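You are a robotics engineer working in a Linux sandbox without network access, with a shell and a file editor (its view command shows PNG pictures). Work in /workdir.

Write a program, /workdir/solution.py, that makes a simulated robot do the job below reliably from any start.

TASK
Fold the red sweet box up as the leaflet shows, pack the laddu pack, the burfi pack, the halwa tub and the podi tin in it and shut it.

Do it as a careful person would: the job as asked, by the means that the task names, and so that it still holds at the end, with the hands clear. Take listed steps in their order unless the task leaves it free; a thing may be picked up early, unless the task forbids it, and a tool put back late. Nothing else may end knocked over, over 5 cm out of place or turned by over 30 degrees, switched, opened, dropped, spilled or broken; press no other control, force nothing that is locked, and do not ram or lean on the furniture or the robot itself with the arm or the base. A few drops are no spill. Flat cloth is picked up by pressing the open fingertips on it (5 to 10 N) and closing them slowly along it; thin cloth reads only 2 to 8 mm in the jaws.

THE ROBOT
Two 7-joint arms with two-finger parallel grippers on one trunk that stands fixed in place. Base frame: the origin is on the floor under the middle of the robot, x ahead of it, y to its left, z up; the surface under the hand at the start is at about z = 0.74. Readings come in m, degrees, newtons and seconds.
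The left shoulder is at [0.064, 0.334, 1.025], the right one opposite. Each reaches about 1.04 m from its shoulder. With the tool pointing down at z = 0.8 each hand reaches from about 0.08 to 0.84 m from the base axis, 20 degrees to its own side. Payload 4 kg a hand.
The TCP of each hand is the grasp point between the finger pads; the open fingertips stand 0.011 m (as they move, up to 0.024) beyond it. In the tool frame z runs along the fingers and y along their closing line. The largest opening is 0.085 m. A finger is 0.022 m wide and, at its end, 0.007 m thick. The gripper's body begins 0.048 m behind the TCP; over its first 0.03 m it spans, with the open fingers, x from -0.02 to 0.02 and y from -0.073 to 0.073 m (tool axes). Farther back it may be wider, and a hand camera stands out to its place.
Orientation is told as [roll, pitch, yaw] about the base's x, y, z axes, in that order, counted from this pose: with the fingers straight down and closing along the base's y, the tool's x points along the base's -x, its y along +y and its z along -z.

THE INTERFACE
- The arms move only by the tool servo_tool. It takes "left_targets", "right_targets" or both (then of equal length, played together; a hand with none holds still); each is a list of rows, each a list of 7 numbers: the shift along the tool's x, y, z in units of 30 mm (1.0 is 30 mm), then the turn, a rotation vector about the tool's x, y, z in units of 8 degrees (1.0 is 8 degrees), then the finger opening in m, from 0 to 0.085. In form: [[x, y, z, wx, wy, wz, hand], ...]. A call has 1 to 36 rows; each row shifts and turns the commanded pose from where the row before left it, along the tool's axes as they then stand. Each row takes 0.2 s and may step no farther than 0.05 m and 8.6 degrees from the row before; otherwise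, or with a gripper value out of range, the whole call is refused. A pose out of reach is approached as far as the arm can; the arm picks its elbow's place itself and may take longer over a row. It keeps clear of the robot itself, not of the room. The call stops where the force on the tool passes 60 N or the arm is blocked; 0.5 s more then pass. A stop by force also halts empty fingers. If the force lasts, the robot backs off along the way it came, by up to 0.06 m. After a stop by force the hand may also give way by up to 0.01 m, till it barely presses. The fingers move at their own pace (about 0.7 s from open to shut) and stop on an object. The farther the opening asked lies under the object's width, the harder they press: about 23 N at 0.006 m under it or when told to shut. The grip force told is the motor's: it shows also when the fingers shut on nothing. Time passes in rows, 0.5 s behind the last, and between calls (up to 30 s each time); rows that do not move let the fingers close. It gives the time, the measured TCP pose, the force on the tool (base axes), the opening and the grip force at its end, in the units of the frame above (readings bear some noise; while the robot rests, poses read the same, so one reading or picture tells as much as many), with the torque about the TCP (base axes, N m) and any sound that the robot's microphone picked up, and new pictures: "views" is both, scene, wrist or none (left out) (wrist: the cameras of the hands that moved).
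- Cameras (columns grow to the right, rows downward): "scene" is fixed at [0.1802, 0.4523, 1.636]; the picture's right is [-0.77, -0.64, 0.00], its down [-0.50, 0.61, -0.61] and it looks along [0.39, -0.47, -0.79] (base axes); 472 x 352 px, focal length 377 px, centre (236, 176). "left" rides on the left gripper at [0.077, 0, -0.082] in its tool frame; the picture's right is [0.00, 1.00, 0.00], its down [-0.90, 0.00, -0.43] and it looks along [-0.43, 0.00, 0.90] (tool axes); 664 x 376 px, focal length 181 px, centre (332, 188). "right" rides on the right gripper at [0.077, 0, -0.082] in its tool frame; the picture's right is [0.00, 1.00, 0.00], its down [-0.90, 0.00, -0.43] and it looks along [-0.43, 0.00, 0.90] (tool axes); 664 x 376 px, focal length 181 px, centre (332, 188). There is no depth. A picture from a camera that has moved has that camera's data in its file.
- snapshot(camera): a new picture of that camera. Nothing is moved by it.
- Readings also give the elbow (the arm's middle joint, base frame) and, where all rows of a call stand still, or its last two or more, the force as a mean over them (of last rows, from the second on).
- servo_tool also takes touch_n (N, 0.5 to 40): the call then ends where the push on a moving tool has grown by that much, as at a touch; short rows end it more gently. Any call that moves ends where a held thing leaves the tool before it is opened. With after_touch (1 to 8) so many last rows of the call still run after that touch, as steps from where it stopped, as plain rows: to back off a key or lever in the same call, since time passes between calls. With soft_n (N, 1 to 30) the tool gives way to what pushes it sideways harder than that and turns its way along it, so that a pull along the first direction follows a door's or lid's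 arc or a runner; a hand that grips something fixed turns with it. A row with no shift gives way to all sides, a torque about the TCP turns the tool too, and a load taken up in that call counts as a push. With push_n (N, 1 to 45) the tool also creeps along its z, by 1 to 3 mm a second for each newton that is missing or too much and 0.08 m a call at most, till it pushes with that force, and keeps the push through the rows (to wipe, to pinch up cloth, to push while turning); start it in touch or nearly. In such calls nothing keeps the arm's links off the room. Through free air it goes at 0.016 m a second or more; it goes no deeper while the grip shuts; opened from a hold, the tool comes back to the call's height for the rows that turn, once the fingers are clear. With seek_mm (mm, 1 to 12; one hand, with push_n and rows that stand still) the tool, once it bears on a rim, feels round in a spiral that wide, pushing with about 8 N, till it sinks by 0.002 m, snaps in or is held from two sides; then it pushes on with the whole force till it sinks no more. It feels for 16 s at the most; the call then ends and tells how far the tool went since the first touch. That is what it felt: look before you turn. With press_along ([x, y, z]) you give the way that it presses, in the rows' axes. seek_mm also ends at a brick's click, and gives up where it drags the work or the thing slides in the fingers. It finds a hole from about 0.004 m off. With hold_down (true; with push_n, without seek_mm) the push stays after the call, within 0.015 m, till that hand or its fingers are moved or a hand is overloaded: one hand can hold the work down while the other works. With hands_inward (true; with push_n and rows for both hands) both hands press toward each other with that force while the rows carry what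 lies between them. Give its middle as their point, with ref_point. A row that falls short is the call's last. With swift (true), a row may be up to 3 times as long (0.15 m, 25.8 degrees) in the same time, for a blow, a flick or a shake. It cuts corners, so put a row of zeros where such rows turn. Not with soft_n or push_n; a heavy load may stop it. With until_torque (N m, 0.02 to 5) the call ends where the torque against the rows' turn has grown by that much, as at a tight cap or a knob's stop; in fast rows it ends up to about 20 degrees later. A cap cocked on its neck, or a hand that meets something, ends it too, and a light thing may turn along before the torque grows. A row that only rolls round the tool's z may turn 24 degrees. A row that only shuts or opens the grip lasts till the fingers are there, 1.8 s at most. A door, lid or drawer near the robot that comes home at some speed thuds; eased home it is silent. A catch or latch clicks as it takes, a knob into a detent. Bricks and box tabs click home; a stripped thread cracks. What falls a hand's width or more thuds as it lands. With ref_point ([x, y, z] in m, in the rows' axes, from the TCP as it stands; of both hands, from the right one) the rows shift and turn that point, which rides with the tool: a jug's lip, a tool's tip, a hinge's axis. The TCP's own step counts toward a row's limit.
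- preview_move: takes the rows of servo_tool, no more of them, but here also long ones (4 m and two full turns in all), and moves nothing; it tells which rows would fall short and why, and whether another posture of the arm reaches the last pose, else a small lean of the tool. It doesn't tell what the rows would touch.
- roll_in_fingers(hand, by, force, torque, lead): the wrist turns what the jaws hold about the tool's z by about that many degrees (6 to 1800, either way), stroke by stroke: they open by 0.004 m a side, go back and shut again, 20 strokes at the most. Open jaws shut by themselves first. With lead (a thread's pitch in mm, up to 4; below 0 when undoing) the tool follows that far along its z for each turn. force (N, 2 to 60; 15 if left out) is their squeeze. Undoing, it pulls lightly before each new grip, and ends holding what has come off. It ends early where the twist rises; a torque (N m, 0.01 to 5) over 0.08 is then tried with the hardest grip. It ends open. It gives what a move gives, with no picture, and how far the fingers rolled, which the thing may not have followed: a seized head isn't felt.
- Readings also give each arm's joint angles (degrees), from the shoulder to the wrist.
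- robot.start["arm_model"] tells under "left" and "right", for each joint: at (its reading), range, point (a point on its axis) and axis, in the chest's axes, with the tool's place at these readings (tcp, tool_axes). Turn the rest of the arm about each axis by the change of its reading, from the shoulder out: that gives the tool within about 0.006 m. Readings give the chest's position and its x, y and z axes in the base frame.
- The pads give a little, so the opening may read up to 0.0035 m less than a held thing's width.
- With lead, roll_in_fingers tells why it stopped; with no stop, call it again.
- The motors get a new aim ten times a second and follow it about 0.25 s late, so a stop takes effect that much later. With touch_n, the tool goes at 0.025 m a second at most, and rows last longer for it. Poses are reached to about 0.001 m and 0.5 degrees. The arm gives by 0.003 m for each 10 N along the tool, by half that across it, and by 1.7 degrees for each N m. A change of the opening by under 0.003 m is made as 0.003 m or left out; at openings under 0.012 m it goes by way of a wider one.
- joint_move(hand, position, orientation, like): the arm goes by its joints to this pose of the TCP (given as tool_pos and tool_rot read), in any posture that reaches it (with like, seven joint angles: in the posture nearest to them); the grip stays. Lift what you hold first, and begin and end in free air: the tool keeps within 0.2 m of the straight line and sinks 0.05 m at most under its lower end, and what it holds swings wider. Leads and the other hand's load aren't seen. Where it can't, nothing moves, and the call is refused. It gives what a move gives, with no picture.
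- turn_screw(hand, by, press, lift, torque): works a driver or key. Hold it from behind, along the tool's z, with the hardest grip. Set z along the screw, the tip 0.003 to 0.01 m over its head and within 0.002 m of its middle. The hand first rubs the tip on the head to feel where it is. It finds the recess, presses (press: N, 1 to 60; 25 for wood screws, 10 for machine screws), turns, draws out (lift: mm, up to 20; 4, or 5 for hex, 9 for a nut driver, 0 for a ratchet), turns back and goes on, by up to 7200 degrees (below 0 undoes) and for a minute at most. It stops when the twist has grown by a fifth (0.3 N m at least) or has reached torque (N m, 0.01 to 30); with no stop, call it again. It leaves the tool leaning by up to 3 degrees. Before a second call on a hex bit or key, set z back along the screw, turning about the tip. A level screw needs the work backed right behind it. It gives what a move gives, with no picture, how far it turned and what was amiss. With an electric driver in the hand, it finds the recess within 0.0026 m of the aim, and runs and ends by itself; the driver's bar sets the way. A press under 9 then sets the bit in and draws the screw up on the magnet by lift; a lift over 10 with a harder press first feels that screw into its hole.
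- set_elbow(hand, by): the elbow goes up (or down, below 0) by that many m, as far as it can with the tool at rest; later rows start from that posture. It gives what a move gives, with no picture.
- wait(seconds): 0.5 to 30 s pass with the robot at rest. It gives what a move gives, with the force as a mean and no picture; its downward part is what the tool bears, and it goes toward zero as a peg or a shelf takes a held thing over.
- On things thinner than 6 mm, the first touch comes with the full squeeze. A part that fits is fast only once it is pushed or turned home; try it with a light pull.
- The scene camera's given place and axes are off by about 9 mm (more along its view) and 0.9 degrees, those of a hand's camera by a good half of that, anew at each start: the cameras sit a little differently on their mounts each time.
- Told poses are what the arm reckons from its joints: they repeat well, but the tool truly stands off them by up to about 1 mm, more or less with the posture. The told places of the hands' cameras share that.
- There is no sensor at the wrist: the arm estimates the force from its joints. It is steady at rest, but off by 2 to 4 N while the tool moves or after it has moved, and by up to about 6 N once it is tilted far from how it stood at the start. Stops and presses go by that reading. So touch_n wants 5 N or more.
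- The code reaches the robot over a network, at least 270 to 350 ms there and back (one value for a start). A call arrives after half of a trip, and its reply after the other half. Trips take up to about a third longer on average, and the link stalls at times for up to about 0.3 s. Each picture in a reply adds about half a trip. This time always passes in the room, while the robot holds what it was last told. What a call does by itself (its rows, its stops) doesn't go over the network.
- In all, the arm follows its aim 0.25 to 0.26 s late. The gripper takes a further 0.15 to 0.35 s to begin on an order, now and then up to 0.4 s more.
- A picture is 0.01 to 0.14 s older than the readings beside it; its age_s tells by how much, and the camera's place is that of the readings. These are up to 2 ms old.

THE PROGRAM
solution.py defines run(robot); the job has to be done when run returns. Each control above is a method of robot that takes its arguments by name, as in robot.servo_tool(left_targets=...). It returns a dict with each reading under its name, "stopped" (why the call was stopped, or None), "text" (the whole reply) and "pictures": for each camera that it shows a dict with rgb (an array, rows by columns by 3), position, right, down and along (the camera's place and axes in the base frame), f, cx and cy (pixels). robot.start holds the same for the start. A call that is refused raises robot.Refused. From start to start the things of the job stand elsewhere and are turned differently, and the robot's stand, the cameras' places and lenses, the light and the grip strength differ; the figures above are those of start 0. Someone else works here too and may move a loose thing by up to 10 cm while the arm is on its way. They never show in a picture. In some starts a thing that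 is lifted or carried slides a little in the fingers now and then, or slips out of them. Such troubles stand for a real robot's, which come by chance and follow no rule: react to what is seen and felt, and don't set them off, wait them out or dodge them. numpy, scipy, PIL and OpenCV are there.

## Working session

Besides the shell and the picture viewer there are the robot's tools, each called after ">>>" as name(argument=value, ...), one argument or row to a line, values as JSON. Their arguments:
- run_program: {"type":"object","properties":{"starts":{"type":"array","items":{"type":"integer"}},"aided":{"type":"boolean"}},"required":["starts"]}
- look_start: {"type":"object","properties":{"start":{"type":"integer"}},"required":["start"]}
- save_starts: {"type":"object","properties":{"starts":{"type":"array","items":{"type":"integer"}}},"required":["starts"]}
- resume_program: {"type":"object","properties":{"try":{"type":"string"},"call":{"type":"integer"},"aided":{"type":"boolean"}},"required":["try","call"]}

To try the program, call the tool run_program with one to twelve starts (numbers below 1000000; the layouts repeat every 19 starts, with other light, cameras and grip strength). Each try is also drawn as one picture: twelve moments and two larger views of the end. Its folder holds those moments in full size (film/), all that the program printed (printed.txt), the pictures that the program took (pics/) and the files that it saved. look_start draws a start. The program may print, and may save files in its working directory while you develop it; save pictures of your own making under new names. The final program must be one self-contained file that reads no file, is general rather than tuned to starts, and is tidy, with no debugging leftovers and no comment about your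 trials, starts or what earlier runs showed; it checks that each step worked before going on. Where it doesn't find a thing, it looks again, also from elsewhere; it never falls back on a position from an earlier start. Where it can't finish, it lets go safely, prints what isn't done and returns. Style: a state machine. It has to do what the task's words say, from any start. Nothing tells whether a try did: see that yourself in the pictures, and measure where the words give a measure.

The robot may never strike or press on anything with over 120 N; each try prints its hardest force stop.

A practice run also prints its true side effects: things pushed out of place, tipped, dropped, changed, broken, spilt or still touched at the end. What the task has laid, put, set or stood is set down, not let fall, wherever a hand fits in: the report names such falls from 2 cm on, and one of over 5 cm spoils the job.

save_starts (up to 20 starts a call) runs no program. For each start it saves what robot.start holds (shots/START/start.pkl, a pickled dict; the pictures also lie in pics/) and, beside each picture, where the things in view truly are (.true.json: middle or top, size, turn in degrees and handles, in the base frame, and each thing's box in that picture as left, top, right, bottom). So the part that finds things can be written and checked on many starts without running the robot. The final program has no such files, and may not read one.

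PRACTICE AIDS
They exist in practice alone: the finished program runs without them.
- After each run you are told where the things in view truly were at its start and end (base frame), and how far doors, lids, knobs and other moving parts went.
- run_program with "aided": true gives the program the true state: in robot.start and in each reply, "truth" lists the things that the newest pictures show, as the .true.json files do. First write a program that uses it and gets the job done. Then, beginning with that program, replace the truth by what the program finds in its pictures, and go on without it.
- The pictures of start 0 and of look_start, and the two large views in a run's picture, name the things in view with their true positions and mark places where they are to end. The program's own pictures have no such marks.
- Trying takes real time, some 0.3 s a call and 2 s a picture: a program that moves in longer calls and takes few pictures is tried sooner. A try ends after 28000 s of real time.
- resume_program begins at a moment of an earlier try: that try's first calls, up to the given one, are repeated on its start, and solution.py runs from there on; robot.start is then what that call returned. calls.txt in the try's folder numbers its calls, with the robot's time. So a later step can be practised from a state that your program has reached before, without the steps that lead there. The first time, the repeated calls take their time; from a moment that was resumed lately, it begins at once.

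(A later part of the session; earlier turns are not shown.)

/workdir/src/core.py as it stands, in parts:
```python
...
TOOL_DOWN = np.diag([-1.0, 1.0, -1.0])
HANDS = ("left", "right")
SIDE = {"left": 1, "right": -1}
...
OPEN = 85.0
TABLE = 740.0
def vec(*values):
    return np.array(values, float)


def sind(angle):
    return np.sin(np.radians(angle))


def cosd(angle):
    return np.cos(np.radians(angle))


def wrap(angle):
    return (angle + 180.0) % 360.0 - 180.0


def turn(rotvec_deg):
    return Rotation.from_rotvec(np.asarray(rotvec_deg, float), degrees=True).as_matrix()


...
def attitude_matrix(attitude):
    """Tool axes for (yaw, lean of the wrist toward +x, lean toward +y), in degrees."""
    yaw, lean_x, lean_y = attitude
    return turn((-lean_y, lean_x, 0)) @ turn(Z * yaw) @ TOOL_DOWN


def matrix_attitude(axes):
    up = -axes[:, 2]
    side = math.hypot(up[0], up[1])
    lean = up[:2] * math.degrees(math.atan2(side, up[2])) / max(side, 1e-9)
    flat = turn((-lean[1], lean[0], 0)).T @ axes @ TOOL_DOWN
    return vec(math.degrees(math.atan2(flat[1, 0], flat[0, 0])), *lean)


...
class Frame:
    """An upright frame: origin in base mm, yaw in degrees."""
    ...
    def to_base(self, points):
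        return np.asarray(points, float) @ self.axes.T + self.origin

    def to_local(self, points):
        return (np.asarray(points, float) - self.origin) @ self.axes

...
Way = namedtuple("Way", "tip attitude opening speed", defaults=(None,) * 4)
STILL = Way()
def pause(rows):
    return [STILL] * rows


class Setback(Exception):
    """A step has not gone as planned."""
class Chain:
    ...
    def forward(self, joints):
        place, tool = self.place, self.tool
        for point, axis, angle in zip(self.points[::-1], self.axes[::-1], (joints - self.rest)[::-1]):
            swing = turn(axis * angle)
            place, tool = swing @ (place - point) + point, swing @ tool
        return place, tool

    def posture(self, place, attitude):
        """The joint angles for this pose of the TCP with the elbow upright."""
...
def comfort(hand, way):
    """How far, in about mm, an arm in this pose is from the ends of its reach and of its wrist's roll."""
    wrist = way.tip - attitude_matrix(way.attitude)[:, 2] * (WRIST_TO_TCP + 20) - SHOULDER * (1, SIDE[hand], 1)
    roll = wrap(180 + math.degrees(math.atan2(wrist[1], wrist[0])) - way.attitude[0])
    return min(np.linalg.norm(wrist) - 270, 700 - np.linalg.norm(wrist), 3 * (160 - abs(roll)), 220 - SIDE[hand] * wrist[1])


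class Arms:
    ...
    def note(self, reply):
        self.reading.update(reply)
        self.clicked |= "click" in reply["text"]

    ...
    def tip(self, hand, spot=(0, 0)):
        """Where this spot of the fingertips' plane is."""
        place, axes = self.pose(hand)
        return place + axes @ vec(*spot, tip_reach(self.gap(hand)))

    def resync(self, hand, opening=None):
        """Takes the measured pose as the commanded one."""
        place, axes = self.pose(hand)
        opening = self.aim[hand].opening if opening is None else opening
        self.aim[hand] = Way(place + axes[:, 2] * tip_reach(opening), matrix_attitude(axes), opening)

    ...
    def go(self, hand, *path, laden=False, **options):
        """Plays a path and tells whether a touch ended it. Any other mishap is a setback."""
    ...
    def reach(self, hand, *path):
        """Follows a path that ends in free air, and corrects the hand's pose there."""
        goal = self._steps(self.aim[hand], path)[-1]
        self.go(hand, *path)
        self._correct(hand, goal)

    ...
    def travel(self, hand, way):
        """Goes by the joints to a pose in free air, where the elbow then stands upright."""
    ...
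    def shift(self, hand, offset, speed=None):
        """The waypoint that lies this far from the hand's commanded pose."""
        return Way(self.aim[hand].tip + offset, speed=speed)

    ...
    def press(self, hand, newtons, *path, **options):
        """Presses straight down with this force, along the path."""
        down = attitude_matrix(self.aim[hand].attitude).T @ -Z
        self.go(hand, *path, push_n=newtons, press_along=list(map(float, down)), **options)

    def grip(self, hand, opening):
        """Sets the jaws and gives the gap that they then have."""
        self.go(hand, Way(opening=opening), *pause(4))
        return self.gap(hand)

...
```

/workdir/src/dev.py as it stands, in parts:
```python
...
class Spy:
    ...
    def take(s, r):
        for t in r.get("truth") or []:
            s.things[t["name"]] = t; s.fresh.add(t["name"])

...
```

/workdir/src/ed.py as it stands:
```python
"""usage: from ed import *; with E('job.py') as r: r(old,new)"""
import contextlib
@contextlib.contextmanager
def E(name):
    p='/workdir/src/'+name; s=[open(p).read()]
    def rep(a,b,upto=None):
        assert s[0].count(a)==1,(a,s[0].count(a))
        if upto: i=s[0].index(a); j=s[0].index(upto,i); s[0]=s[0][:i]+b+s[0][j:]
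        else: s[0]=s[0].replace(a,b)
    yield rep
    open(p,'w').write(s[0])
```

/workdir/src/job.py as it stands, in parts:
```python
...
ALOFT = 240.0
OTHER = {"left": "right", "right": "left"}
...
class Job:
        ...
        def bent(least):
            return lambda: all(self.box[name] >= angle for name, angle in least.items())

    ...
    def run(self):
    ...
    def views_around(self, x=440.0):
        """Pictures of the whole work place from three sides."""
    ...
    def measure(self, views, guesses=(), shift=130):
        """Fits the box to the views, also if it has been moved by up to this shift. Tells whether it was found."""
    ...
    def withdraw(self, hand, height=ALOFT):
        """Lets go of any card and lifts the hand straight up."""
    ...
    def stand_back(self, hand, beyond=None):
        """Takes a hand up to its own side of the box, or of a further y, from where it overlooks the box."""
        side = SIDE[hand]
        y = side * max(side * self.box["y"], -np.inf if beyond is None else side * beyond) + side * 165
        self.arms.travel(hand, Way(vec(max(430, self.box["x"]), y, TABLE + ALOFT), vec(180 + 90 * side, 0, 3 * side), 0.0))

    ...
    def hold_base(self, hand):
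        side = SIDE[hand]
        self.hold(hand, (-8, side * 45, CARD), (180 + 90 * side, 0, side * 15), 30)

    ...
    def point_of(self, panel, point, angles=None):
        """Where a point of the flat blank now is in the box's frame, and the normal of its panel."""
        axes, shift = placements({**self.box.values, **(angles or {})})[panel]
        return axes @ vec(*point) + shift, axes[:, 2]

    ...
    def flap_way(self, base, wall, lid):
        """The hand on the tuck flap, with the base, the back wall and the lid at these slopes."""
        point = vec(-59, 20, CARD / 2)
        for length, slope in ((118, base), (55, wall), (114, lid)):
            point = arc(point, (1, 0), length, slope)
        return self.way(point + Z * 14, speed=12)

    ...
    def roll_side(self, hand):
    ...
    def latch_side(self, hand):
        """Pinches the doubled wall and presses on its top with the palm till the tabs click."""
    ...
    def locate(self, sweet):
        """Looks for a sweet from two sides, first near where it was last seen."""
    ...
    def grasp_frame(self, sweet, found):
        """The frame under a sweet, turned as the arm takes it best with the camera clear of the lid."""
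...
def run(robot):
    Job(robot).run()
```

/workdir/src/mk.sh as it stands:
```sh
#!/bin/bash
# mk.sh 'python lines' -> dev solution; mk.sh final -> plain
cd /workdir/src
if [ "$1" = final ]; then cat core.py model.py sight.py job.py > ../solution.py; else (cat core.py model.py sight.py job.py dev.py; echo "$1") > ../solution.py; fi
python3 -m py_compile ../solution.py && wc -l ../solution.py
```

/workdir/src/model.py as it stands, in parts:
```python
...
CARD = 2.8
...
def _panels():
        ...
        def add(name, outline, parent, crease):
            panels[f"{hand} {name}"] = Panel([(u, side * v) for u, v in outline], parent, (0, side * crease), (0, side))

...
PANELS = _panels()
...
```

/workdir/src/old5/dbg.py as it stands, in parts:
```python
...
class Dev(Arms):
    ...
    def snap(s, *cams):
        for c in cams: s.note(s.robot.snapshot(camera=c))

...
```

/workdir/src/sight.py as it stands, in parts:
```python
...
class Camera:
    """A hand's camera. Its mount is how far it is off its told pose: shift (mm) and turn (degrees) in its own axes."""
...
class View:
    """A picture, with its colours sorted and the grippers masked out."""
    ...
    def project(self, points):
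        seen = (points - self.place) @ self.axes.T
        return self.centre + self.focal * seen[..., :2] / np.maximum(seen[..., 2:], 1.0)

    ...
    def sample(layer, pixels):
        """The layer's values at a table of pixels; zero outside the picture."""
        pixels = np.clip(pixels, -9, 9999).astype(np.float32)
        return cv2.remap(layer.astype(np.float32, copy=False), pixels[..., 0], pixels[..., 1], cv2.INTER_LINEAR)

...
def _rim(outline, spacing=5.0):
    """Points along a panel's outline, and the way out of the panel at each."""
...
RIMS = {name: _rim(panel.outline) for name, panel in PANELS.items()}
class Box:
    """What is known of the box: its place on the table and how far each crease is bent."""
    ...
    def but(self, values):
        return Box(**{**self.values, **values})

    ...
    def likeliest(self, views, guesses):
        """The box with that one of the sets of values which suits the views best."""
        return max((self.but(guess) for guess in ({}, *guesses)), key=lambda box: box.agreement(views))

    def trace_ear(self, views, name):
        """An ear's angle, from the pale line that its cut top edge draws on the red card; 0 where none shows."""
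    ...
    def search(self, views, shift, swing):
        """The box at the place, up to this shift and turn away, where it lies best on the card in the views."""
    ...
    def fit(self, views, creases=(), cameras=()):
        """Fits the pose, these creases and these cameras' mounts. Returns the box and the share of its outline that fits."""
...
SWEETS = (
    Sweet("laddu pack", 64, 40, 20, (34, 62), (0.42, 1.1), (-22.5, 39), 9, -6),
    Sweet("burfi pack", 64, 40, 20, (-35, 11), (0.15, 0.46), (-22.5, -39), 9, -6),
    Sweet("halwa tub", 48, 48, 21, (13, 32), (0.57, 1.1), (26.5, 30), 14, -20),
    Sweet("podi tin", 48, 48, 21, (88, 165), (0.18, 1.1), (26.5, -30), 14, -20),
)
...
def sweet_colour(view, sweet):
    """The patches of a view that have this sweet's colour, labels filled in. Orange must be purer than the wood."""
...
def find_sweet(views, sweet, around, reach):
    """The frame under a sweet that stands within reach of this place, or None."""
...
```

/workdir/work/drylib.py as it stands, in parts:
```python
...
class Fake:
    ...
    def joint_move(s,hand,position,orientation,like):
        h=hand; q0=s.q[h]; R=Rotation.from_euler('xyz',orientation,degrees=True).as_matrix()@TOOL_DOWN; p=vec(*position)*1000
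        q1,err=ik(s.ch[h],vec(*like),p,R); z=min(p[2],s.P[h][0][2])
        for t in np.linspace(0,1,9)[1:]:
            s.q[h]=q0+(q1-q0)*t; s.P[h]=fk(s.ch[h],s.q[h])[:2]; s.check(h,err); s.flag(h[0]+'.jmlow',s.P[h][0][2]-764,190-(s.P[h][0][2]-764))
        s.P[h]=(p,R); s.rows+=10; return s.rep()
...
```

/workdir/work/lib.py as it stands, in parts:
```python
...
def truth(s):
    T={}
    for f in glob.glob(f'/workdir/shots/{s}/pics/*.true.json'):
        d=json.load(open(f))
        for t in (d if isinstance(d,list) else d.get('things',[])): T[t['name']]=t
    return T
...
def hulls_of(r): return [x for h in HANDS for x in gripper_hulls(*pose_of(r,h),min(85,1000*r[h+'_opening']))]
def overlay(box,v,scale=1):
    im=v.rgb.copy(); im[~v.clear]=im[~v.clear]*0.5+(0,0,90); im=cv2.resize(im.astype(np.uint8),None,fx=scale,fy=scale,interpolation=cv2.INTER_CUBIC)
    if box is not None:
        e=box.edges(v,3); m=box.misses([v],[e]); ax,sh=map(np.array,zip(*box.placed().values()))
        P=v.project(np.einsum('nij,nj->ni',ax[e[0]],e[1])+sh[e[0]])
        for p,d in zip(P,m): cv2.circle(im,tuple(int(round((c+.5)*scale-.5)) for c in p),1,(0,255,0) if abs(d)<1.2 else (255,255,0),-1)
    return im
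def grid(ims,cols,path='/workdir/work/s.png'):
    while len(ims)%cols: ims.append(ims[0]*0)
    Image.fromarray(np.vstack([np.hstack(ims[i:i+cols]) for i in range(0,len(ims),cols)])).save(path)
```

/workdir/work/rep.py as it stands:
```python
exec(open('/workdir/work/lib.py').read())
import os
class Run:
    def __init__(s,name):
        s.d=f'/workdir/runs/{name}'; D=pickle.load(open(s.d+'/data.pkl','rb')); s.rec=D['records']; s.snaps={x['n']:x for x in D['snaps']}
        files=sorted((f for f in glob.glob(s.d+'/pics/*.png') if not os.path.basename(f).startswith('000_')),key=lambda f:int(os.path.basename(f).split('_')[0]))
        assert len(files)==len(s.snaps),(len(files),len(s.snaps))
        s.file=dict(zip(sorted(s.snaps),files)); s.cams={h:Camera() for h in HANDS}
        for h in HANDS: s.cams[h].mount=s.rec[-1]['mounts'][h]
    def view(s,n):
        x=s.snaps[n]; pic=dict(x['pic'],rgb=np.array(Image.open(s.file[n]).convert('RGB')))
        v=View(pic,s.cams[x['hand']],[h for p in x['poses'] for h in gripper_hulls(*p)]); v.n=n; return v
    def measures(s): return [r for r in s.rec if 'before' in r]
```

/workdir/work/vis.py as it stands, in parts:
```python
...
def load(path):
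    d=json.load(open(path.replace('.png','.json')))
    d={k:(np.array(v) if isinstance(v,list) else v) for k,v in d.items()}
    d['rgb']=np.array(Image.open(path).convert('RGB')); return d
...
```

```bash
cd /workdir/src; cp -r /workdir/src /workdir/work/src_051; cat > /tmp/e.py <<'EOF'
import sys; sys.path.insert(0,'/workdir/src')
from ed import *
with E('core.py') as r:
    r('''        posture = self.chains[hand].posture(place, way.attitude)
''','''        posture, now = self.chains[hand].posture(place, way.attitude), self.reading[hand + "_joint angles"]
        if np.abs(posture - now).max() > 12:
            angles = Rotation.from_matrix(axes @ TOOL_DOWN).as_euler("xyz", degrees=True)
            try:
                self.note(self.robot.joint_move(hand=hand, position=(place / 1000).tolist(), orientation=angles.tolist(),
                                                like=posture.tolist()))
            except self.robot.Refused:
                halfway = matrix_attitude(self.chains[hand].forward((posture + now) / 2)[1])
                self.go(hand, Way((self.aim[hand].tip + way.tip) / 2, halfway), way, STILL)
''',upto='''            self.resync(hand)
            if self.reading["stopped"]:''')
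with E('sight.py') as r:
    r('''    def placed(self):
''','''    def latched(self, hand):
        return self[f"{hand} outer"] > 78 and self[f"{hand} top"] > 70

    def locked(self):
        """The angles of the creases that the latched side walls keep."""
        angles = {f"{hand} {part}": angle for hand in HANDS if self.latched(hand) for part, angle in LATCHED.items()}
        return {**angles, "front": 89.0, "back": 90.0} if all(map(self.latched, HANDS)) else angles

    def holds(self, point):
        return (np.abs(self.frame.to_local(point)[:2]) < (50, 80)).all()

    def placed(self):
''')
    r('''def sweet_colour(view, sweet):''','''def sweet_colour(view, sweet):
    """The patches of a view that have this sweet's colour, labels filled in.

    Orange must be purer than the wood, and the blends along the edges of other things do not count.
    """
    hue, saturation, value = cv2.cvtColor(view.rgb / 255, cv2.COLOR_RGB2HSV).transpose(2, 0, 1)
    hue = wrap(hue)

    def tinted(kind):
        low, high = kind.saturation
        if view.wood.any() and kind.hue[0] < np.median(hue[view.wood]) < kind.hue[1]:
            low = np.percentile(saturation[view.wood], 80) + 0.05
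        return np.uint8(view.clear & (value > 0.2) & (kind.hue[0] < hue) & (hue < kind.hue[1]) & (low < saturation) & (saturation < high))

    own = tinted(sweet)
    for other in SWEETS:
        if other is not sweet:
            own[cv2.dilate(cv2.erode(tinted(other), np.ones((3, 3))), np.ones((7, 7))) > 0] = 0
    around = np.zeros_like(own)
    for patch in map(cv2.convexHull, cv2.findContours(own, cv2.RETR_EXTERNAL, cv2.CHAIN_APPROX_SIMPLE)[0]):
        left, top, width, height = cv2.boundingRect(patch)
        if max(width, height) < 150 and own[top:top + height, left:left + width].sum() > 0.2 * cv2.contourArea(patch):
            cv2.fillConvexPoly(around, patch, 1)
    return (own | around & (saturation < 0.35) & ~view.wood).astype(np.float32)


def sweet_rim(sweet):
    """Points round a sweet's outline."""
    if sweet.length == sweet.width:
        return np.array([(cosd(angle), sind(angle), 0) for angle in range(0, 360, 15)]) * sweet.width / 2
    return _rim(np.array([(1, 1), (-1, 1), (-1, -1), (1, -1)]) * (sweet.length, sweet.width) / 2, 2.0)[0]


''',upto='def floor_under')
    r('''    if round_one:
        rim = [''','''    body = np.vstack([sweet_rim(sweet) + Z * height for height in (0, sweet.height)])
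''',upto='''
    def covered(''')
with E('model.py') as r:
    r('''PANELS = _panels()
''','''PANELS = _panels()
LATCHED = {"front ear": 90.0, "back ear": 90.0, "outer": 90.0, "top": 92.0, "inner": 88.0}
''')
with E('job.py') as r:
    r('TRIES, MOVES = 4, 30','TRIES, MOVES = 6, 40')
    r('''        self.packed = set()
        self.steps''','''        self.laid, self.packed = set(), set()
        self.steps''')
    r('''                        bent({names[0]: 82, names[1]: 70}), site,''','''                        lambda: self.box.latched(hand), site,''')
    r('bent({"lid": 85, "tuck": 78})','bent({"lid": 84})')
    r('''    def measure(self, views''','''    def measure(self, views, guesses=None, shift=130):
        """Fits the box to the views, also if it has been moved by up to this shift. Tells whether it was found.

        With guesses, the creases that have been bent and are not locked are fitted too.
        """
        box, locked = self.box, self.box.locked()
        for _ in range(2):
            creases = []
            if guesses is not None:
                box = box.likeliest(views, guesses)
                creases = [name for name in PANELS if "ear" not in name and name not in locked
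                           and (box[name] > 0 or box["back"] > 0 and name in ("lid", "tuck"))]
            fitted, share = box.fit(views, creases)
            if share > 0.6:
                self.box = fitted.but(fitted.locked())
                return True
            box = box.search(views, shift, 40)
        return False

    def inspect(self, guesses):
        """Looks the box over from above, and from elsewhere if it is not found."""
        arms, views = self.arms, []
        x, y = self.box["x"], self.box["y"]
        ahead = Way(vec(min(520, x + 20), min(215, y - 30), TABLE + ALOFT), vec(355, -15, -15), 0.0)
        self.stand_back("left")
        if self.box["front"] > 50:
            arms.travel("right", Way(vec(min(570, x + 110), min(130, y - 105), TABLE + ALOFT), vec(270, -5, -8), 0.0))
            views = self.views(["right"])
            arms.reach("right", ahead)
        arms.travel("right", ahead)
        views += self.views()
        if not self.measure(views, guesses):
            if not self.measure(self.views_around(), guesses, 260):
                raise Setback("the box is not to be seen")
            if np.hypot(self.box["x"] - x, self.box["y"] - y) > 50:
                return self.inspect(guesses)
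        for hand in HANDS:
            if self.box["front"] > 50 and self.box[f"{hand} outer"] < 30:
                self.box = self.box.but({name: self.box.trace_ear(views, name) for name in (f"{hand} front ear", f"{hand} back ear")})
        if self.box["tuck"] > 40 and self.box["lid"] < 10:
            self.count_packed(views[-1:])

    def count_packed(self, views):
        """A sweet is packed if it has been laid in the box and is seen there."""
        inside = {sweet: frame for sweet in SWEETS
                  if (frame := find_sweet(views, sweet, self.box.frame.to_base(Z * CARD), 70)) and self.box.holds(frame.origin)}
        self.sweets.update(inside)
        self.packed = self.laid & set(inside)

''',upto='    def check_unmoved')
    r('''        if self.box["right outer"] > 82:''','''        if self.box.latched("right"):''')
    r('''        arms.go("left", *(self.flap_way(slope, slope + 10, 86) for slope in (15, 0)), Way(opening=OPEN), *pause(3))
''','''        arms.go("left", *(self.way((u, 20, z), speed=12) for u, z in ((140, 175), (178, 120))), Way(opening=OPEN), *pause(3),
                self.way((215, 20, 110), speed=12))
''')
    r('''        if self.box[f"{hand} outer"] > 30:
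''','''        self.stand_back(hand)
        self.hold_base(OTHER[hand])
        if self.box[f"{hand} outer"] < 35:
            self.roll_side(hand)
        else:
            self.push_side_upright(hand)
        self.latch_side(hand)

    def push_side_upright(self, hand):
        """Straddles a rolled wall that has sprung back part way, and pushes it in with the outer finger."""
        side = SIDE[hand]

        def outer_finger(v, z, lean=-28, speed=8):
            return self.way((20, side * (v - OPEN / 2), z), (180, lean, 0), OPEN, speed, (-11, 0))

        self.arms.travel(hand, self.way((0, side * 200, ALOFT), (180, 0, 0), OPEN))
        self.arms.reach(hand, outer_finger(200, 130, -12, None), outer_finger(165, 110, speed=20))
        self.arms.go(hand, outer_finger(160, 25), outer_finger(130, 34), outer_finger(108, 44), STILL)

''',upto='    def roll_side')
    r('''walls_loose = self.box[f"{helper} outer"] < 82''','''walls_loose = not self.box.latched(helper)''')
    r('''        def curl(lid, tuck, opening, lean=4, speed=8):''','''        def attitude(lid):
            return 270, np.interp(lid, (5, 20, 35, 50, 58, 65, 72), (4, 2, -6, -17, -23, -28, -30)), 0

        def curl(lid, tuck, opening, speed=8):
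            point, normal = self.point_of("tuck", (264, v, 0), {"lid": lid, "tuck": tuck})
            thickness = 7 * (attitude_matrix(attitude(lid))[:, 1] @ normal < 0)
            return self.way(point, attitude(lid), opening, speed, (0, -opening / 2 - thickness))

        def cradle(lid, tuck):
            closing = attitude_matrix(attitude(lid))[:, 1]
            faces = [self.point_of(name, (228, v, 0), {"lid": lid, "tuck": tuck}) for name in ("lid", "tuck")]
            levels = [normal @ (point + closing * sign * gap / 2) for (point, normal), sign in zip(faces, (-1, 1))]
            return self.way(np.linalg.solve([Y, *(normal for _, normal in faces)], [v, *levels]), attitude(lid), gap, 8)

        rest = self.box["lid"]
        home = [self.way((-36, v, z), (270, -22, 0), gap, spot=(0, gap / 2)) for z in (125, 72, 63)]
        if rest > 62:
            arms.reach(hand, home[0])
            arms.go(hand, *home[1:], touch_n=12)
        else:
            first = curl(rest, min(55, self.box["tuck"] - 10), 60.0, 20)
            arms.reach(hand, Way(np.append(first.tip[:2], TABLE + 228), opening=60.0), first)
            curling = ((-13, 70, 60.0), (-10, 90, 55.0), (-10, 110, 50.0), (-10, 125, 42.0))
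            arms.go(hand, *(curl(max(lid, rest), tuck, opening) for lid, tuck, opening in curling), *pause(3),
                    *(cradle(*row) for row in ((5, 125), (20, 122)) if row[0] > rest))
            closing = [cradle(*row) for row in ((35, 120), (50, 118), (58, 118), (65, 116), (72, 110)) if row[0] > rest]
            if arms.go(hand, *closing, *home[1:], touch_n=12):
                raise Setback("the lid is caught on its way")
''',upto='        arms.press(hand, 15, *pause(14))')
    r('''    def grasp_frame(self, sweet, found):''','''    def grasp_frame(self, sweet, found):
        """The frame under a sweet, turned as the arm takes it best, with the fingers free and the camera clear of the lid."""
        card = np.vstack([RIMS[name][0][::2] @ axes.T + shift for name, (axes, shift) in self.box.placed().items()])
        low = np.vstack([card[card[:, 2] < TABLE + 62],
                         *(frame.to_base(sweet_rim(other)) for other, frame in self.sweets.items() if other is not sweet)])

        def ease(yaw):
            frame = Frame(*found.origin, yaw)
            way = frame.way(Z * (sweet.height - sweet.depth), (0, sweet.lean, 0))
            bulk = way.tip + np.array([(88, 0, -118), (60, 0, -185), (0, 0, -130)]) @ attitude_matrix(way.attitude).T
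            room = min(np.linalg.norm(card - point - Z * rise, axis=1).min() for point in bulk for rise in (0, 50))
            fingers = frame.to_base([(x, side * (sweet.length / 2 + 8), 0) for x in (-14, 0, 8) for side in (1, -1)])
            play = np.linalg.norm((low[:, None] - fingers)[..., :2], axis=-1).min()
            return min(comfort("right", way), 2 * (room - 55), 5 * (play - 5), 50) - abs(yaw - 340) / 20

        yaws = range(100, 381, 20) if sweet.length == sweet.width else [(found.yaw + 90 + half - 40) % 360 + 40 for half in (0, 180)]
        return Frame(*found.origin, max(yaws, key=ease))

    def pick(self, sweet):
        """Takes a sweet, after a look from close by in case it has been moved. Gives the frame that it was taken in."""
        arms, hand, attitude = self.arms, "right", (0, sweet.lean, 0)
        found, fresh = self.sweets.get(sweet), False
        for _ in range(4):
            if found is None:
                self.withdraw(hand)
                found, fresh = self.locate(sweet), True
            self.sweets[sweet] = found
            frame = self.grasp_frame(sweet, found)
            opening = min(OPEN, sweet.length + (9.0 if self.box.holds(frame.origin) else 22.0))
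            self.withdraw(hand)
            arms.travel(hand, frame.way(Z * (ALOFT + TABLE - frame.origin[2]), attitude, opening))
            arms.reach(hand, frame.way(Z * (TABLE + 68 - frame.origin[2]), attitude))
            found = find_sweet(self.views([hand]), sweet, frame.origin, 120) or (found if fresh else None)
            if found and np.linalg.norm(found.origin - frame.origin) < 10:
                break
        else:
            raise Setback(f"the {sweet.name} does not stay in its place")
        twist = 0 if sweet.length == sweet.width else (found.yaw - frame.yaw) % 180 - 90
        self.sweets[sweet], frame = found, Frame(*found.origin, frame.yaw + twist)
        arms.reach(hand, frame.way(Z * (TABLE + 62 - frame.origin[2]), attitude, speed=15))
        if arms.go(hand, frame.way(Z * (sweet.height - sweet.depth), attitude), touch_n=6):
            arms.go(hand, arms.shift(hand, Z * 2))
        if not -1.8 < arms.grip(hand, sweet.length - 3.0) - sweet.length < 4.5:
            raise Setback(f"the {sweet.name} is not between the fingers")
        return frame

    def pack(self, sweet):
        """Carries a sweet low to the box, over its wall and down onto its seat.

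        One that has slipped into the box is set on its seat too, or is left there if the fingers cannot take it.
        """
        arms, hand = self.arms, "right"
        if sweet in self.sweets and self.box.holds(self.sweets[sweet].origin):
            self.laid.add(sweet)
        frame = self.pick(sweet)
        self.laid.discard(sweet)
        del self.sweets[sweet]
        (u, v), front = sweet.seat, min(sweet.seat[0], -22)

        def bottom_at(u, v, z, yaw=360, speed=20):
            return self.way((u, v, z + sweet.height - sweet.depth), (yaw, *(turn(Z * yaw)[:2, 0] * sweet.lean)), speed=speed)

        from_u, from_v, _ = self.box.frame.to_local(frame.origin)
        yaws = np.linspace(frame.yaw - self.box["yaw"], 360, 5)
        path = [bottom_at(from_u, from_v, 38, yaws[0], 10)]
        if from_v < -125:
            path += [*(bottom_at(-70, -195, 38, yaw) for yaw in yaws), bottom_at(-35, -155, 38), bottom_at(-30, -150, 70)]
        else:
            path += [bottom_at(min(from_u, -22), from_v, 70, yaws[0]), *(bottom_at(front, v, 70, yaw) for yaw in yaws)]
        arms.go(hand, *path, bottom_at(front, v, 70), bottom_at(front, v, 55, speed=10), bottom_at(u, v, 36, speed=10),
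                bottom_at(u, v, 28, speed=10), STILL, laden=True)
        arms.go(hand, bottom_at(u, v, -6), touch_n=5, laden=True)
        arms.go(hand, arms.shift(hand, Z * 0.5)._replace(opening=sweet.length + 5.0), *pause(3))
        self.laid.add(sweet)
        arms.go(hand, bottom_at(u, v, 32, speed=10), bottom_at(front, v, 55), bottom_at(front - 10, v, 90))


''',upto='def run(robot)')
with E('dev.py') as r:
    r('def measure(s, views, guesses=(), shift=130):','def measure(s, views, guesses=None, shift=130):')
    r('guesses=list(guesses),','guesses=guesses,')
    r('''            r = getattr(s.robot, name)(**k); s.take(r)''','''            try: r = getattr(s.robot, name)(**k)
            except s.Refused as e:
                print("      REFUSED", s.n, name, str(e)[:80], {a: np.round(b, 2).tolist() for a, b in k.items() if a in ("position", "orientation", "like")}); raise
            s.take(r)''')
EOF
python3 /tmp/e.py && ./mk.sh 'TRUST=False'; git diff --no-index --stat /workdir/work/src_051 /workdir/src | tail -1
```

```text
1566 ../solution.pybash: git: command not found
```

```bash
cd /workdir/src; cat > /tmp/e.py <<'EOF'
import sys; sys.path.insert(0,'/workdir/src')
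from ed import *
with E('job.py') as r:
    r('''    def inspect(self, guesses):''','''    def views_over_box(self):
        """Pictures of the box from behind, if its walls stand, from the left, and last from ahead and above."""
        arms, views, x, y = self.arms, [], self.box["x"], self.box["y"]
        ahead = Way(vec(min(520, x + 20), min(215, y - 30), TABLE + ALOFT), vec(355, -15, -15), 0.0)
        self.stand_back("left")
        if self.box["front"] > 50:
            arms.travel("right", Way(vec(min(570, x + 110), min(130, y - 105), TABLE + ALOFT), vec(270, -5, -8), 0.0))
            views = self.views(["right"])
            arms.reach("right", ahead)
        arms.travel("right", ahead)
        return views + self.views()

    def inspect(self, guesses):
        """Looks the box over, from elsewhere if it is not found, and once more if it was not where expected."""
        for _ in range(2):
            expected, views = self.box.frame.origin, self.views_over_box()
            if not self.measure(views, guesses) and not self.measure(self.views_around(), guesses, 260):
                raise Setback("the box is not to be seen")
            if np.linalg.norm(self.box.frame.origin - expected) < 50:
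                break
''',upto='''        for hand in HANDS:
            if self.box["front"] > 50 and''')
EOF
python3 /tmp/e.py && ./mk.sh 'TRUST=False'; cd ..; cat > work/sw.py <<'EOF'
exec(open('/workdir/work/rep.py').read())
def tr(snap,s):
    for t in snap['truth'] or []:
        if t['name']==s.name: return vec(*t['centre'])*1000,t['yaw']
for name in sys.argv[1:]:
    R=Run(name); log=open(R.d+'/log.txt').read().split('\n')
    V=[R.view(n) for n in R.rec[0]['views']]; out=[]
    for s in SWEETS:
        f=find_sweet(V,s,vec(460,-220,748),280); t=next((x for n in R.rec[0]['views'] if (x:=tr(R.snaps[n],s))),None)
        out.append(None if f is None else (f.origin-t[0]+Z*10).round().tolist() if t else f.origin.round().tolist())
    print(name,'survey',out); out=[]
    for l in log:
        if l.startswith('== pack'): s=next(s for s in SWEETS if s.name in l)
        if 'snap right views<pick' in l:
            n=int(l.split()[0]); t=tr(R.snaps[n],s); v=R.view(n); p=R.snaps[n]['poses'][1][0]
            f=find_sweet([v],s,vec(*p[:2],748),120)
            out.append((s.name[:2],None if f is None else 'FP' if t is None else (f.origin-t[0]+Z*10).round().tolist()+([round((f.yaw-t[1]+90)%180-90)] if s.length>50 else [])))
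    print('  pick',out)
    for r in R.measures():
        if r['task'].startswith(('pack','fold the tuck')) and r['guesses'] is not None and len(r['views'])>1:
            b=Box(**r['after']); v=R.view(r['views'][-1])
            print('  ',r['task'][:14],[None if (f:=find_sweet([v],s,b.frame.to_base(Z*CARD),70)) is None else b.frame.to_local(f.origin).round().astype(int).tolist() for s in SWEETS])
EOF
python3 work/sw.py 051_start2 051_start13 051_start6; ls runs/*/data.pkl
```

```text
1569 ../solution.py
051_start2 survey [[-1.0, 3.0, 0.0], [0.0, 0.0, 0.0], [0.0, -1.0, 0.0], [0.0, 0.0, 0.0]]
  pick [('la', [1.0, 2.0, 0.0, 0]), ('bu', [-0.0, 1.0, 0.0, -1]), ('ha', [2.0, 1.0, 0.0]), ('po', [0.0, -2.0, 0.0])]
   fold the tuck  [None, None, None, None]
   fold the tuck  [None, None, None, None]
   pack the laddu [[-18, 41, 3], None, None, None]
   pack the burfi [[-17, 41, 3], [-22, -37, 3], None, None]
   pack the halwa [[-17, 42, 3], [-21, -37, 3], [26, 31, 3], None]
   pack the podi  [[-16, 42, 3], [-20, -38, 3], [26, 33, 3], [28, -30, 3]]
051_start13 survey [[-2.0, 1.0, 0.0], [-2.0, -0.0, 0.0], [2.0, -0.0, 0.0], [0.0, -2.0, 0.0]]
  pick [('la', [-0.0, 1.0, 0.0, 3]), ('bu', [0.0, -1.0, 0.0, -1]), ('ha', [3.0, 1.0, 0.0]), ('ha', [2.0, 0.0, 0.0]), ('ha', [1.0, 1.0, 0.0]), ('po', [2.0, -1.0, 0.0])]
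   fold the tuck  [None, None, None, None]
   fold the tuck  [None, None, None, None]
   pack the laddu [[-18, 41, 3], None, None, None]
   pack the burfi [[-19, 42, 3], [-24, -38, 3], None, None]
   pack the halwa [[-18, 40, 3], [-24, -39, 3], [27, 34, 3], None]
   pack the podi  [[-18, 40, 3], [-25, -39, 3], [27, 37, 3], [27, -26, 3]]
051_start6 survey [[3.0, -2.0, 0.0], [1.0, -0.0, 0.0], [4.0, -1.0, 0.0], [3.0, -0.0, 0.0]]
  pick [('la', [1.0, -1.0, 0.0, -2]), ('bu', [-0.0, -3.0, 0.0, 0]), ('bu', None), ('bu', [-0.0, 1.0, 0.0, 1]), ('bu', [0.0, 2.0, 0.0, 0]), ('ha', [-32.0, 465.0, -8.0]), ('po', [4.0, -2.0, 0.0])]
   fold the tuck  [None, None, None, None]
   fold the tuck  [None, None, None, None]
   pack the laddu [[-23, 42, 3], None, None, None]
   pack the burfi [[-22, 40, 3], None, None, None]
   pack the burfi [[-24, 39, 3], None, None, None]
   pack the burfi [[-24, 39, 3], [-20, -38, 3], None, None]
   pack the halwa [[-24, 40, 3], [-22, -38, 3], None, None]
   pack the halwa [[-24, 40, 3], [-21, -38, 3], None, None]
   pack the halwa [[-23, 40, 3], [-20, -38, 3], None, None]
   pack the halwa [[-24, 40, 3], [-21, -38, 3], None, None]
   pack the podi  [[-23, 40, 3], [-20, -38, 3], None, [30, -28, 3]]
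runs/049_start2/data.pkl
runs/050_start1/data.pkl
runs/050_start2/data.pkl
runs/050_start5/data.pkl
runs/051_start13/data.pkl
runs/051_start2/data.pkl
runs/051_start6/data.pkl
```

```bash
cd /workdir; cat > /tmp/a.py <<'EOF'
exec(open('/workdir/work/rep.py').read())
R=Run('051_start6'); ims=[]
for n in (530,552,488):
    v=R.view(n); im=overlay(None,v,1); m=sweet_colour(v,SWEETS[2]); im2=im.copy(); im2[m>0]=(0,255,255)
    f=find_sweet([v],SWEETS[2],vec(*R.snaps[n]['poses'][1][0][:2],748),120)
    if f: print(f.origin); cv2.circle(im2,tuple(v.project(f.origin+Z*21).astype(int).tolist()),4,(255,0,0),-1)
    ims+=[im,im2]
grid(ims,2)
EOF
python3 /tmp/a.py
```

```text
[488.2 229.8 740. ]
[ 660.9 -166.8  740. ]
[ 522.2 -233.7  748. ]
```

View /workdir/work/s.png

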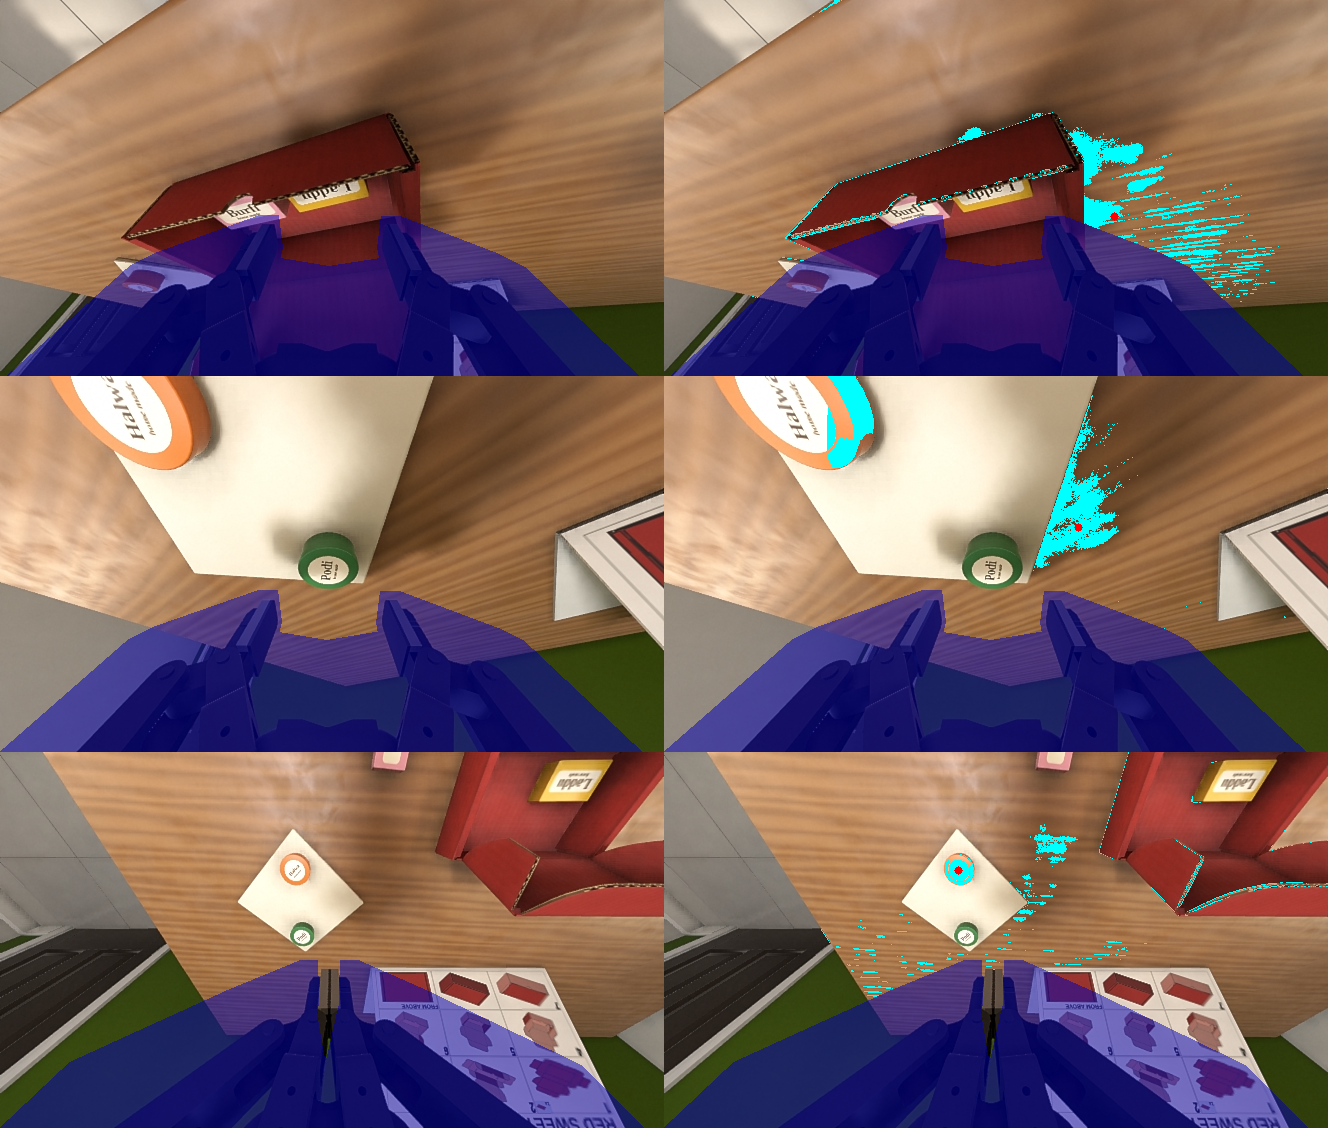

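```bash
cd /workdir; ls shots | wc -l; cat > /tmp/a.py <<'EOF'
exec(open('/workdir/work/rep.py').read())
def stats(v,c,tag):
    hue,sat,val=cv2.cvtColor(v.rgb/255,cv2.COLOR_RGB2HSV).transpose(2,0,1); hue=wrap(hue); ch=sat*val
    if not v.wood.any(): return
    # find the label centre near the told place
    best=None
    for dx in range(-8,9,2):
        for dy in range(-8,9,2):
            ring=v.project((c+vec(dx,dy,10.5)+np.array([(cosd(a),sind(a),0) for a in range(0,360,10)])*20.5)[None])
            s=v.sample(ch,ring).mean()
            if v.sample(v.clear,ring).min()>.9 and (best is None or s>best[0]): best=(s,ring)
    if best is None: return
    ring=best[1]; g=lambda L:np.median(v.sample(L,ring))
    w=v.wood&(hue>10)&(hue<40)
    print(tag,'halwa h%.0f s%.2f v%.2f c%.2f red%.2f'%(g(hue),g(sat),g(val),g(ch),g(v.redness)),'| wood h%.0f'%np.median(hue[w]),'s %.2f %.2f %.2f'%tuple(np.percentile(sat[w],(50,80,98))),'c %.2f %.2f %.2f'%tuple(np.percentile(ch[w],(50,80,98))),'v%.2f'%np.median(val[w]), 'ratio %.2f'%(g(ch)/np.percentile(ch[w],80)))
for n in sorted(map(int,os.listdir('shots'))):
    st=pickle.load(open(f'shots/{n}/start.pkl','rb')); T=truth(n)
    if 'halwa tub' in T: stats(View(st['pictures']['right'],Camera(),hulls_of(st)),vec(*T['halwa tub']['centre'])*1000,n)
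for name in ('051_start2','051_start13','051_start6'):
    R=Run(name)
    for n,s in list(R.snaps.items())[::-1][:16]:
        for t in s['truth'] or []:
            if t['name']=='halwa tub' and s['hand']=='right': stats(R.view(n),vec(*t['centre'])*1000,name[4:]+' %d'%n)
EOF
python3 /tmp/a.py
```

```text
19
0 halwa h23 s0.73 v0.80 c0.59 red0.08 | wood h25 s 0.44 0.48 0.55 c 0.25 0.28 0.31 v0.60 ratio 2.11
1 halwa h25 s0.71 v1.00 c0.70 red0.05 | wood h28 s 0.45 0.50 0.56 c 0.30 0.34 0.36 v0.68 ratio 2.06
2 halwa h22 s0.70 v0.80 c0.56 red0.09 | wood h26 s 0.47 0.52 0.59 c 0.29 0.32 0.35 v0.64 ratio 1.74
3 halwa h24 s0.56 v0.86 c0.48 red0.05 | wood h27 s 0.48 0.52 0.59 c 0.26 0.30 0.33 v0.57 ratio 1.59
4 halwa h21 s0.65 v0.89 c0.58 red0.10 | wood h24 s 0.54 0.57 0.62 c 0.32 0.36 0.38 v0.61 ratio 1.64
5 halwa h22 s0.69 v0.74 c0.51 red0.09 | wood h25 s 0.48 0.52 0.58 c 0.28 0.31 0.34 v0.58 ratio 1.67
6 halwa h23 s0.82 v0.62 c0.51 red0.10 | wood h27 s 0.50 0.53 0.59 c 0.31 0.34 0.36 v0.63 ratio 1.52
7 halwa h24 s0.83 v0.79 c0.65 red0.09 | wood h28 s 0.52 0.56 0.61 c 0.40 0.44 0.47 v0.78 ratio 1.50
8 halwa h23 s0.57 v0.96 c0.55 red0.06 | wood h26 s 0.46 0.52 0.59 c 0.29 0.32 0.35 v0.65 ratio 1.73
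9 halwa h22 s0.68 v0.74 c0.52 red0.09 | wood h26 s 0.50 0.54 0.59 c 0.25 0.28 0.30 v0.51 ratio 1.87
10 halwa h25 s0.70 v0.88 c0.62 red0.06 | wood h28 s 0.50 0.55 0.62 c 0.30 0.33 0.37 v0.61 ratio 1.89
11 halwa h24 s0.71 v0.97 c0.68 red0.06 | wood h26 s 0.49 0.55 0.61 c 0.31 0.35 0.39 v0.64 ratio 1.98
12 halwa h31 s0.21 v0.79 c0.16 red-0.00 | wood h25 s 0.51 0.56 0.62 c 0.31 0.33 0.36 v0.60 ratio 0.49
13 halwa h26 s0.58 v0.85 c0.49 red0.04 | wood h29 s 0.48 0.51 0.57 c 0.29 0.35 0.37 v0.64 ratio 1.43
14 halwa h24 s0.53 v0.91 c0.48 red0.04 | wood h26 s 0.48 0.55 0.61 c 0.31 0.33 0.36 v0.64 ratio 1.44
15 halwa h23 s0.65 v0.87 c0.57 red0.07 | wood h29 s 0.45 0.51 0.59 c 0.27 0.30 0.35 v0.62 ratio 1.90
16 halwa h23 s0.68 v0.79 c0.54 red0.08 | wood h28 s 0.49 0.54 0.60 c 0.27 0.30 0.36 v0.54 ratio 1.79
17 halwa h23 s0.75 v0.72 c0.54 red0.09 | wood h26 s 0.49 0.53 0.59 c 0.32 0.35 0.37 v0.64 ratio 1.56
18 halwa h24 s0.66 v0.76 c0.51 red0.06 | wood h29 s 0.44 0.49 0.55 c 0.29 0.33 0.37 v0.69 ratio 1.53
start2 554 halwa h6 s0.75 v0.47 c0.35 red0.34 | wood h27 s 0.50 0.55 0.60 c 0.27 0.31 0.34 v0.58 ratio 1.13
start2 538 halwa h21 s0.77 v0.68 c0.51 red0.12 | wood h26 s 0.50 0.53 0.58 c 0.29 0.34 0.38 v0.63 ratio 1.50
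start2 531 halwa h22 s0.80 v0.60 c0.47 red0.12 | wood h26 s 0.48 0.54 0.59 c 0.29 0.34 0.36 v0.63 ratio 1.37
start2 514 halwa h22 s0.80 v0.59 c0.46 red0.12 | wood h26 s 0.48 0.54 0.59 c 0.29 0.33 0.36 v0.62 ratio 1.37
start2 500 halwa h26 s0.88 v0.63 c0.56 red0.07 | wood h27 s 0.55 0.57 0.66 c 0.28 0.31 0.34 v0.54 ratio 1.81
start2 495 halwa h25 s0.58 v0.85 c0.42 red0.05 | wood h26 s 0.48 0.54 0.60 c 0.27 0.32 0.35 v0.59 ratio 1.32
start2 481 halwa h24 s0.85 v0.63 c0.53 red0.09 | wood h27 s 0.52 0.54 0.78 c 0.32 0.34 0.46 v0.62 ratio 1.58
start2 477 halwa h25 s0.76 v0.94 c0.71 red0.07 | wood h26 s 0.48 0.54 0.60 c 0.30 0.35 0.38 v0.65 ratio 2.07
start2 464 halwa h23 s0.69 v0.93 c0.59 red0.07 | wood h26 s 0.52 0.55 0.60 c 0.31 0.33 0.36 v0.60 ratio 1.78
start13 530 halwa h5 s0.74 v0.47 c0.35 red0.34 | wood h29 s 0.49 0.53 0.58 c 0.34 0.38 0.41 v0.71 ratio 0.93
start13 516 halwa h22 s0.78 v0.51 c0.36 red0.10 | wood h30 s 0.52 0.56 0.61 c 0.33 0.35 0.37 v0.64 ratio 1.02
start13 509 halwa h22 s0.80 v0.48 c0.39 red0.11 | wood h29 s 0.48 0.52 0.57 c 0.34 0.38 0.42 v0.72 ratio 1.00
start13 490 halwa h21 s0.80 v0.45 c0.35 red0.11 | wood h29 s 0.48 0.52 0.57 c 0.32 0.36 0.40 v0.68 ratio 0.98
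start13 476 halwa h27 s0.88 v0.64 c0.57 red0.04 | wood h29 s 0.50 0.53 0.61 c 0.34 0.37 0.40 v0.71 ratio 1.54
start13 471 halwa h27 s0.88 v0.64 c0.56 red0.05 | wood h29 s 0.50 0.53 0.60 c 0.33 0.35 0.39 v0.68 ratio 1.60
start13 467 halwa h28 s0.77 v0.94 c0.71 red0.03 | wood h29 s 0.50 0.53 0.58 c 0.32 0.35 0.39 v0.67 ratio 2.00
start13 463 halwa h27 s0.67 v0.93 c0.62 red0.04 | wood h29 s 0.48 0.52 0.57 c 0.33 0.37 0.40 v0.69 ratio 1.68
start13 449 halwa h25 s0.85 v0.53 c0.46 red0.07 | wood h29 s 0.53 0.58 0.70 c 0.28 0.32 0.39 v0.56 ratio 1.43
start13 445 halwa h28 s0.65 v0.94 c0.62 red0.02 | wood h29 s 0.48 0.52 0.57 c 0.35 0.39 0.43 v0.74 ratio 1.58
start6 589 halwa h29 s0.75 v0.99 c0.75 red0.01 | wood h28 s 0.50 0.55 0.60 c 0.36 0.40 0.44 v0.74 ratio 1.87
start6 566 halwa h30 s0.75 v0.99 c0.74 red-0.00 | wood h28 s 0.49 0.54 0.60 c 0.36 0.40 0.44 v0.75 ratio 1.86
start6 546 halwa h27 s0.77 v0.98 c0.76 red0.04 | wood h28 s 0.49 0.54 0.60 c 0.33 0.37 0.40 v0.69 ratio 2.07
start6 543 halwa h26 s0.78 v0.96 c0.75 red0.05 | wood h28 s 0.49 0.55 0.60 c 0.32 0.35 0.38 v0.65 ratio 2.15
start6 540 halwa h28 s0.77 v0.99 c0.76 red0.03 | wood h28 s 0.49 0.54 0.60 c 0.34 0.38 0.41 v0.70 ratio 2.01
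start6 537 halwa h27 s0.77 v0.98 c0.76 red0.05 | wood h28 s 0.49 0.54 0.60 c 0.33 0.36 0.40 v0.68 ratio 2.09
```

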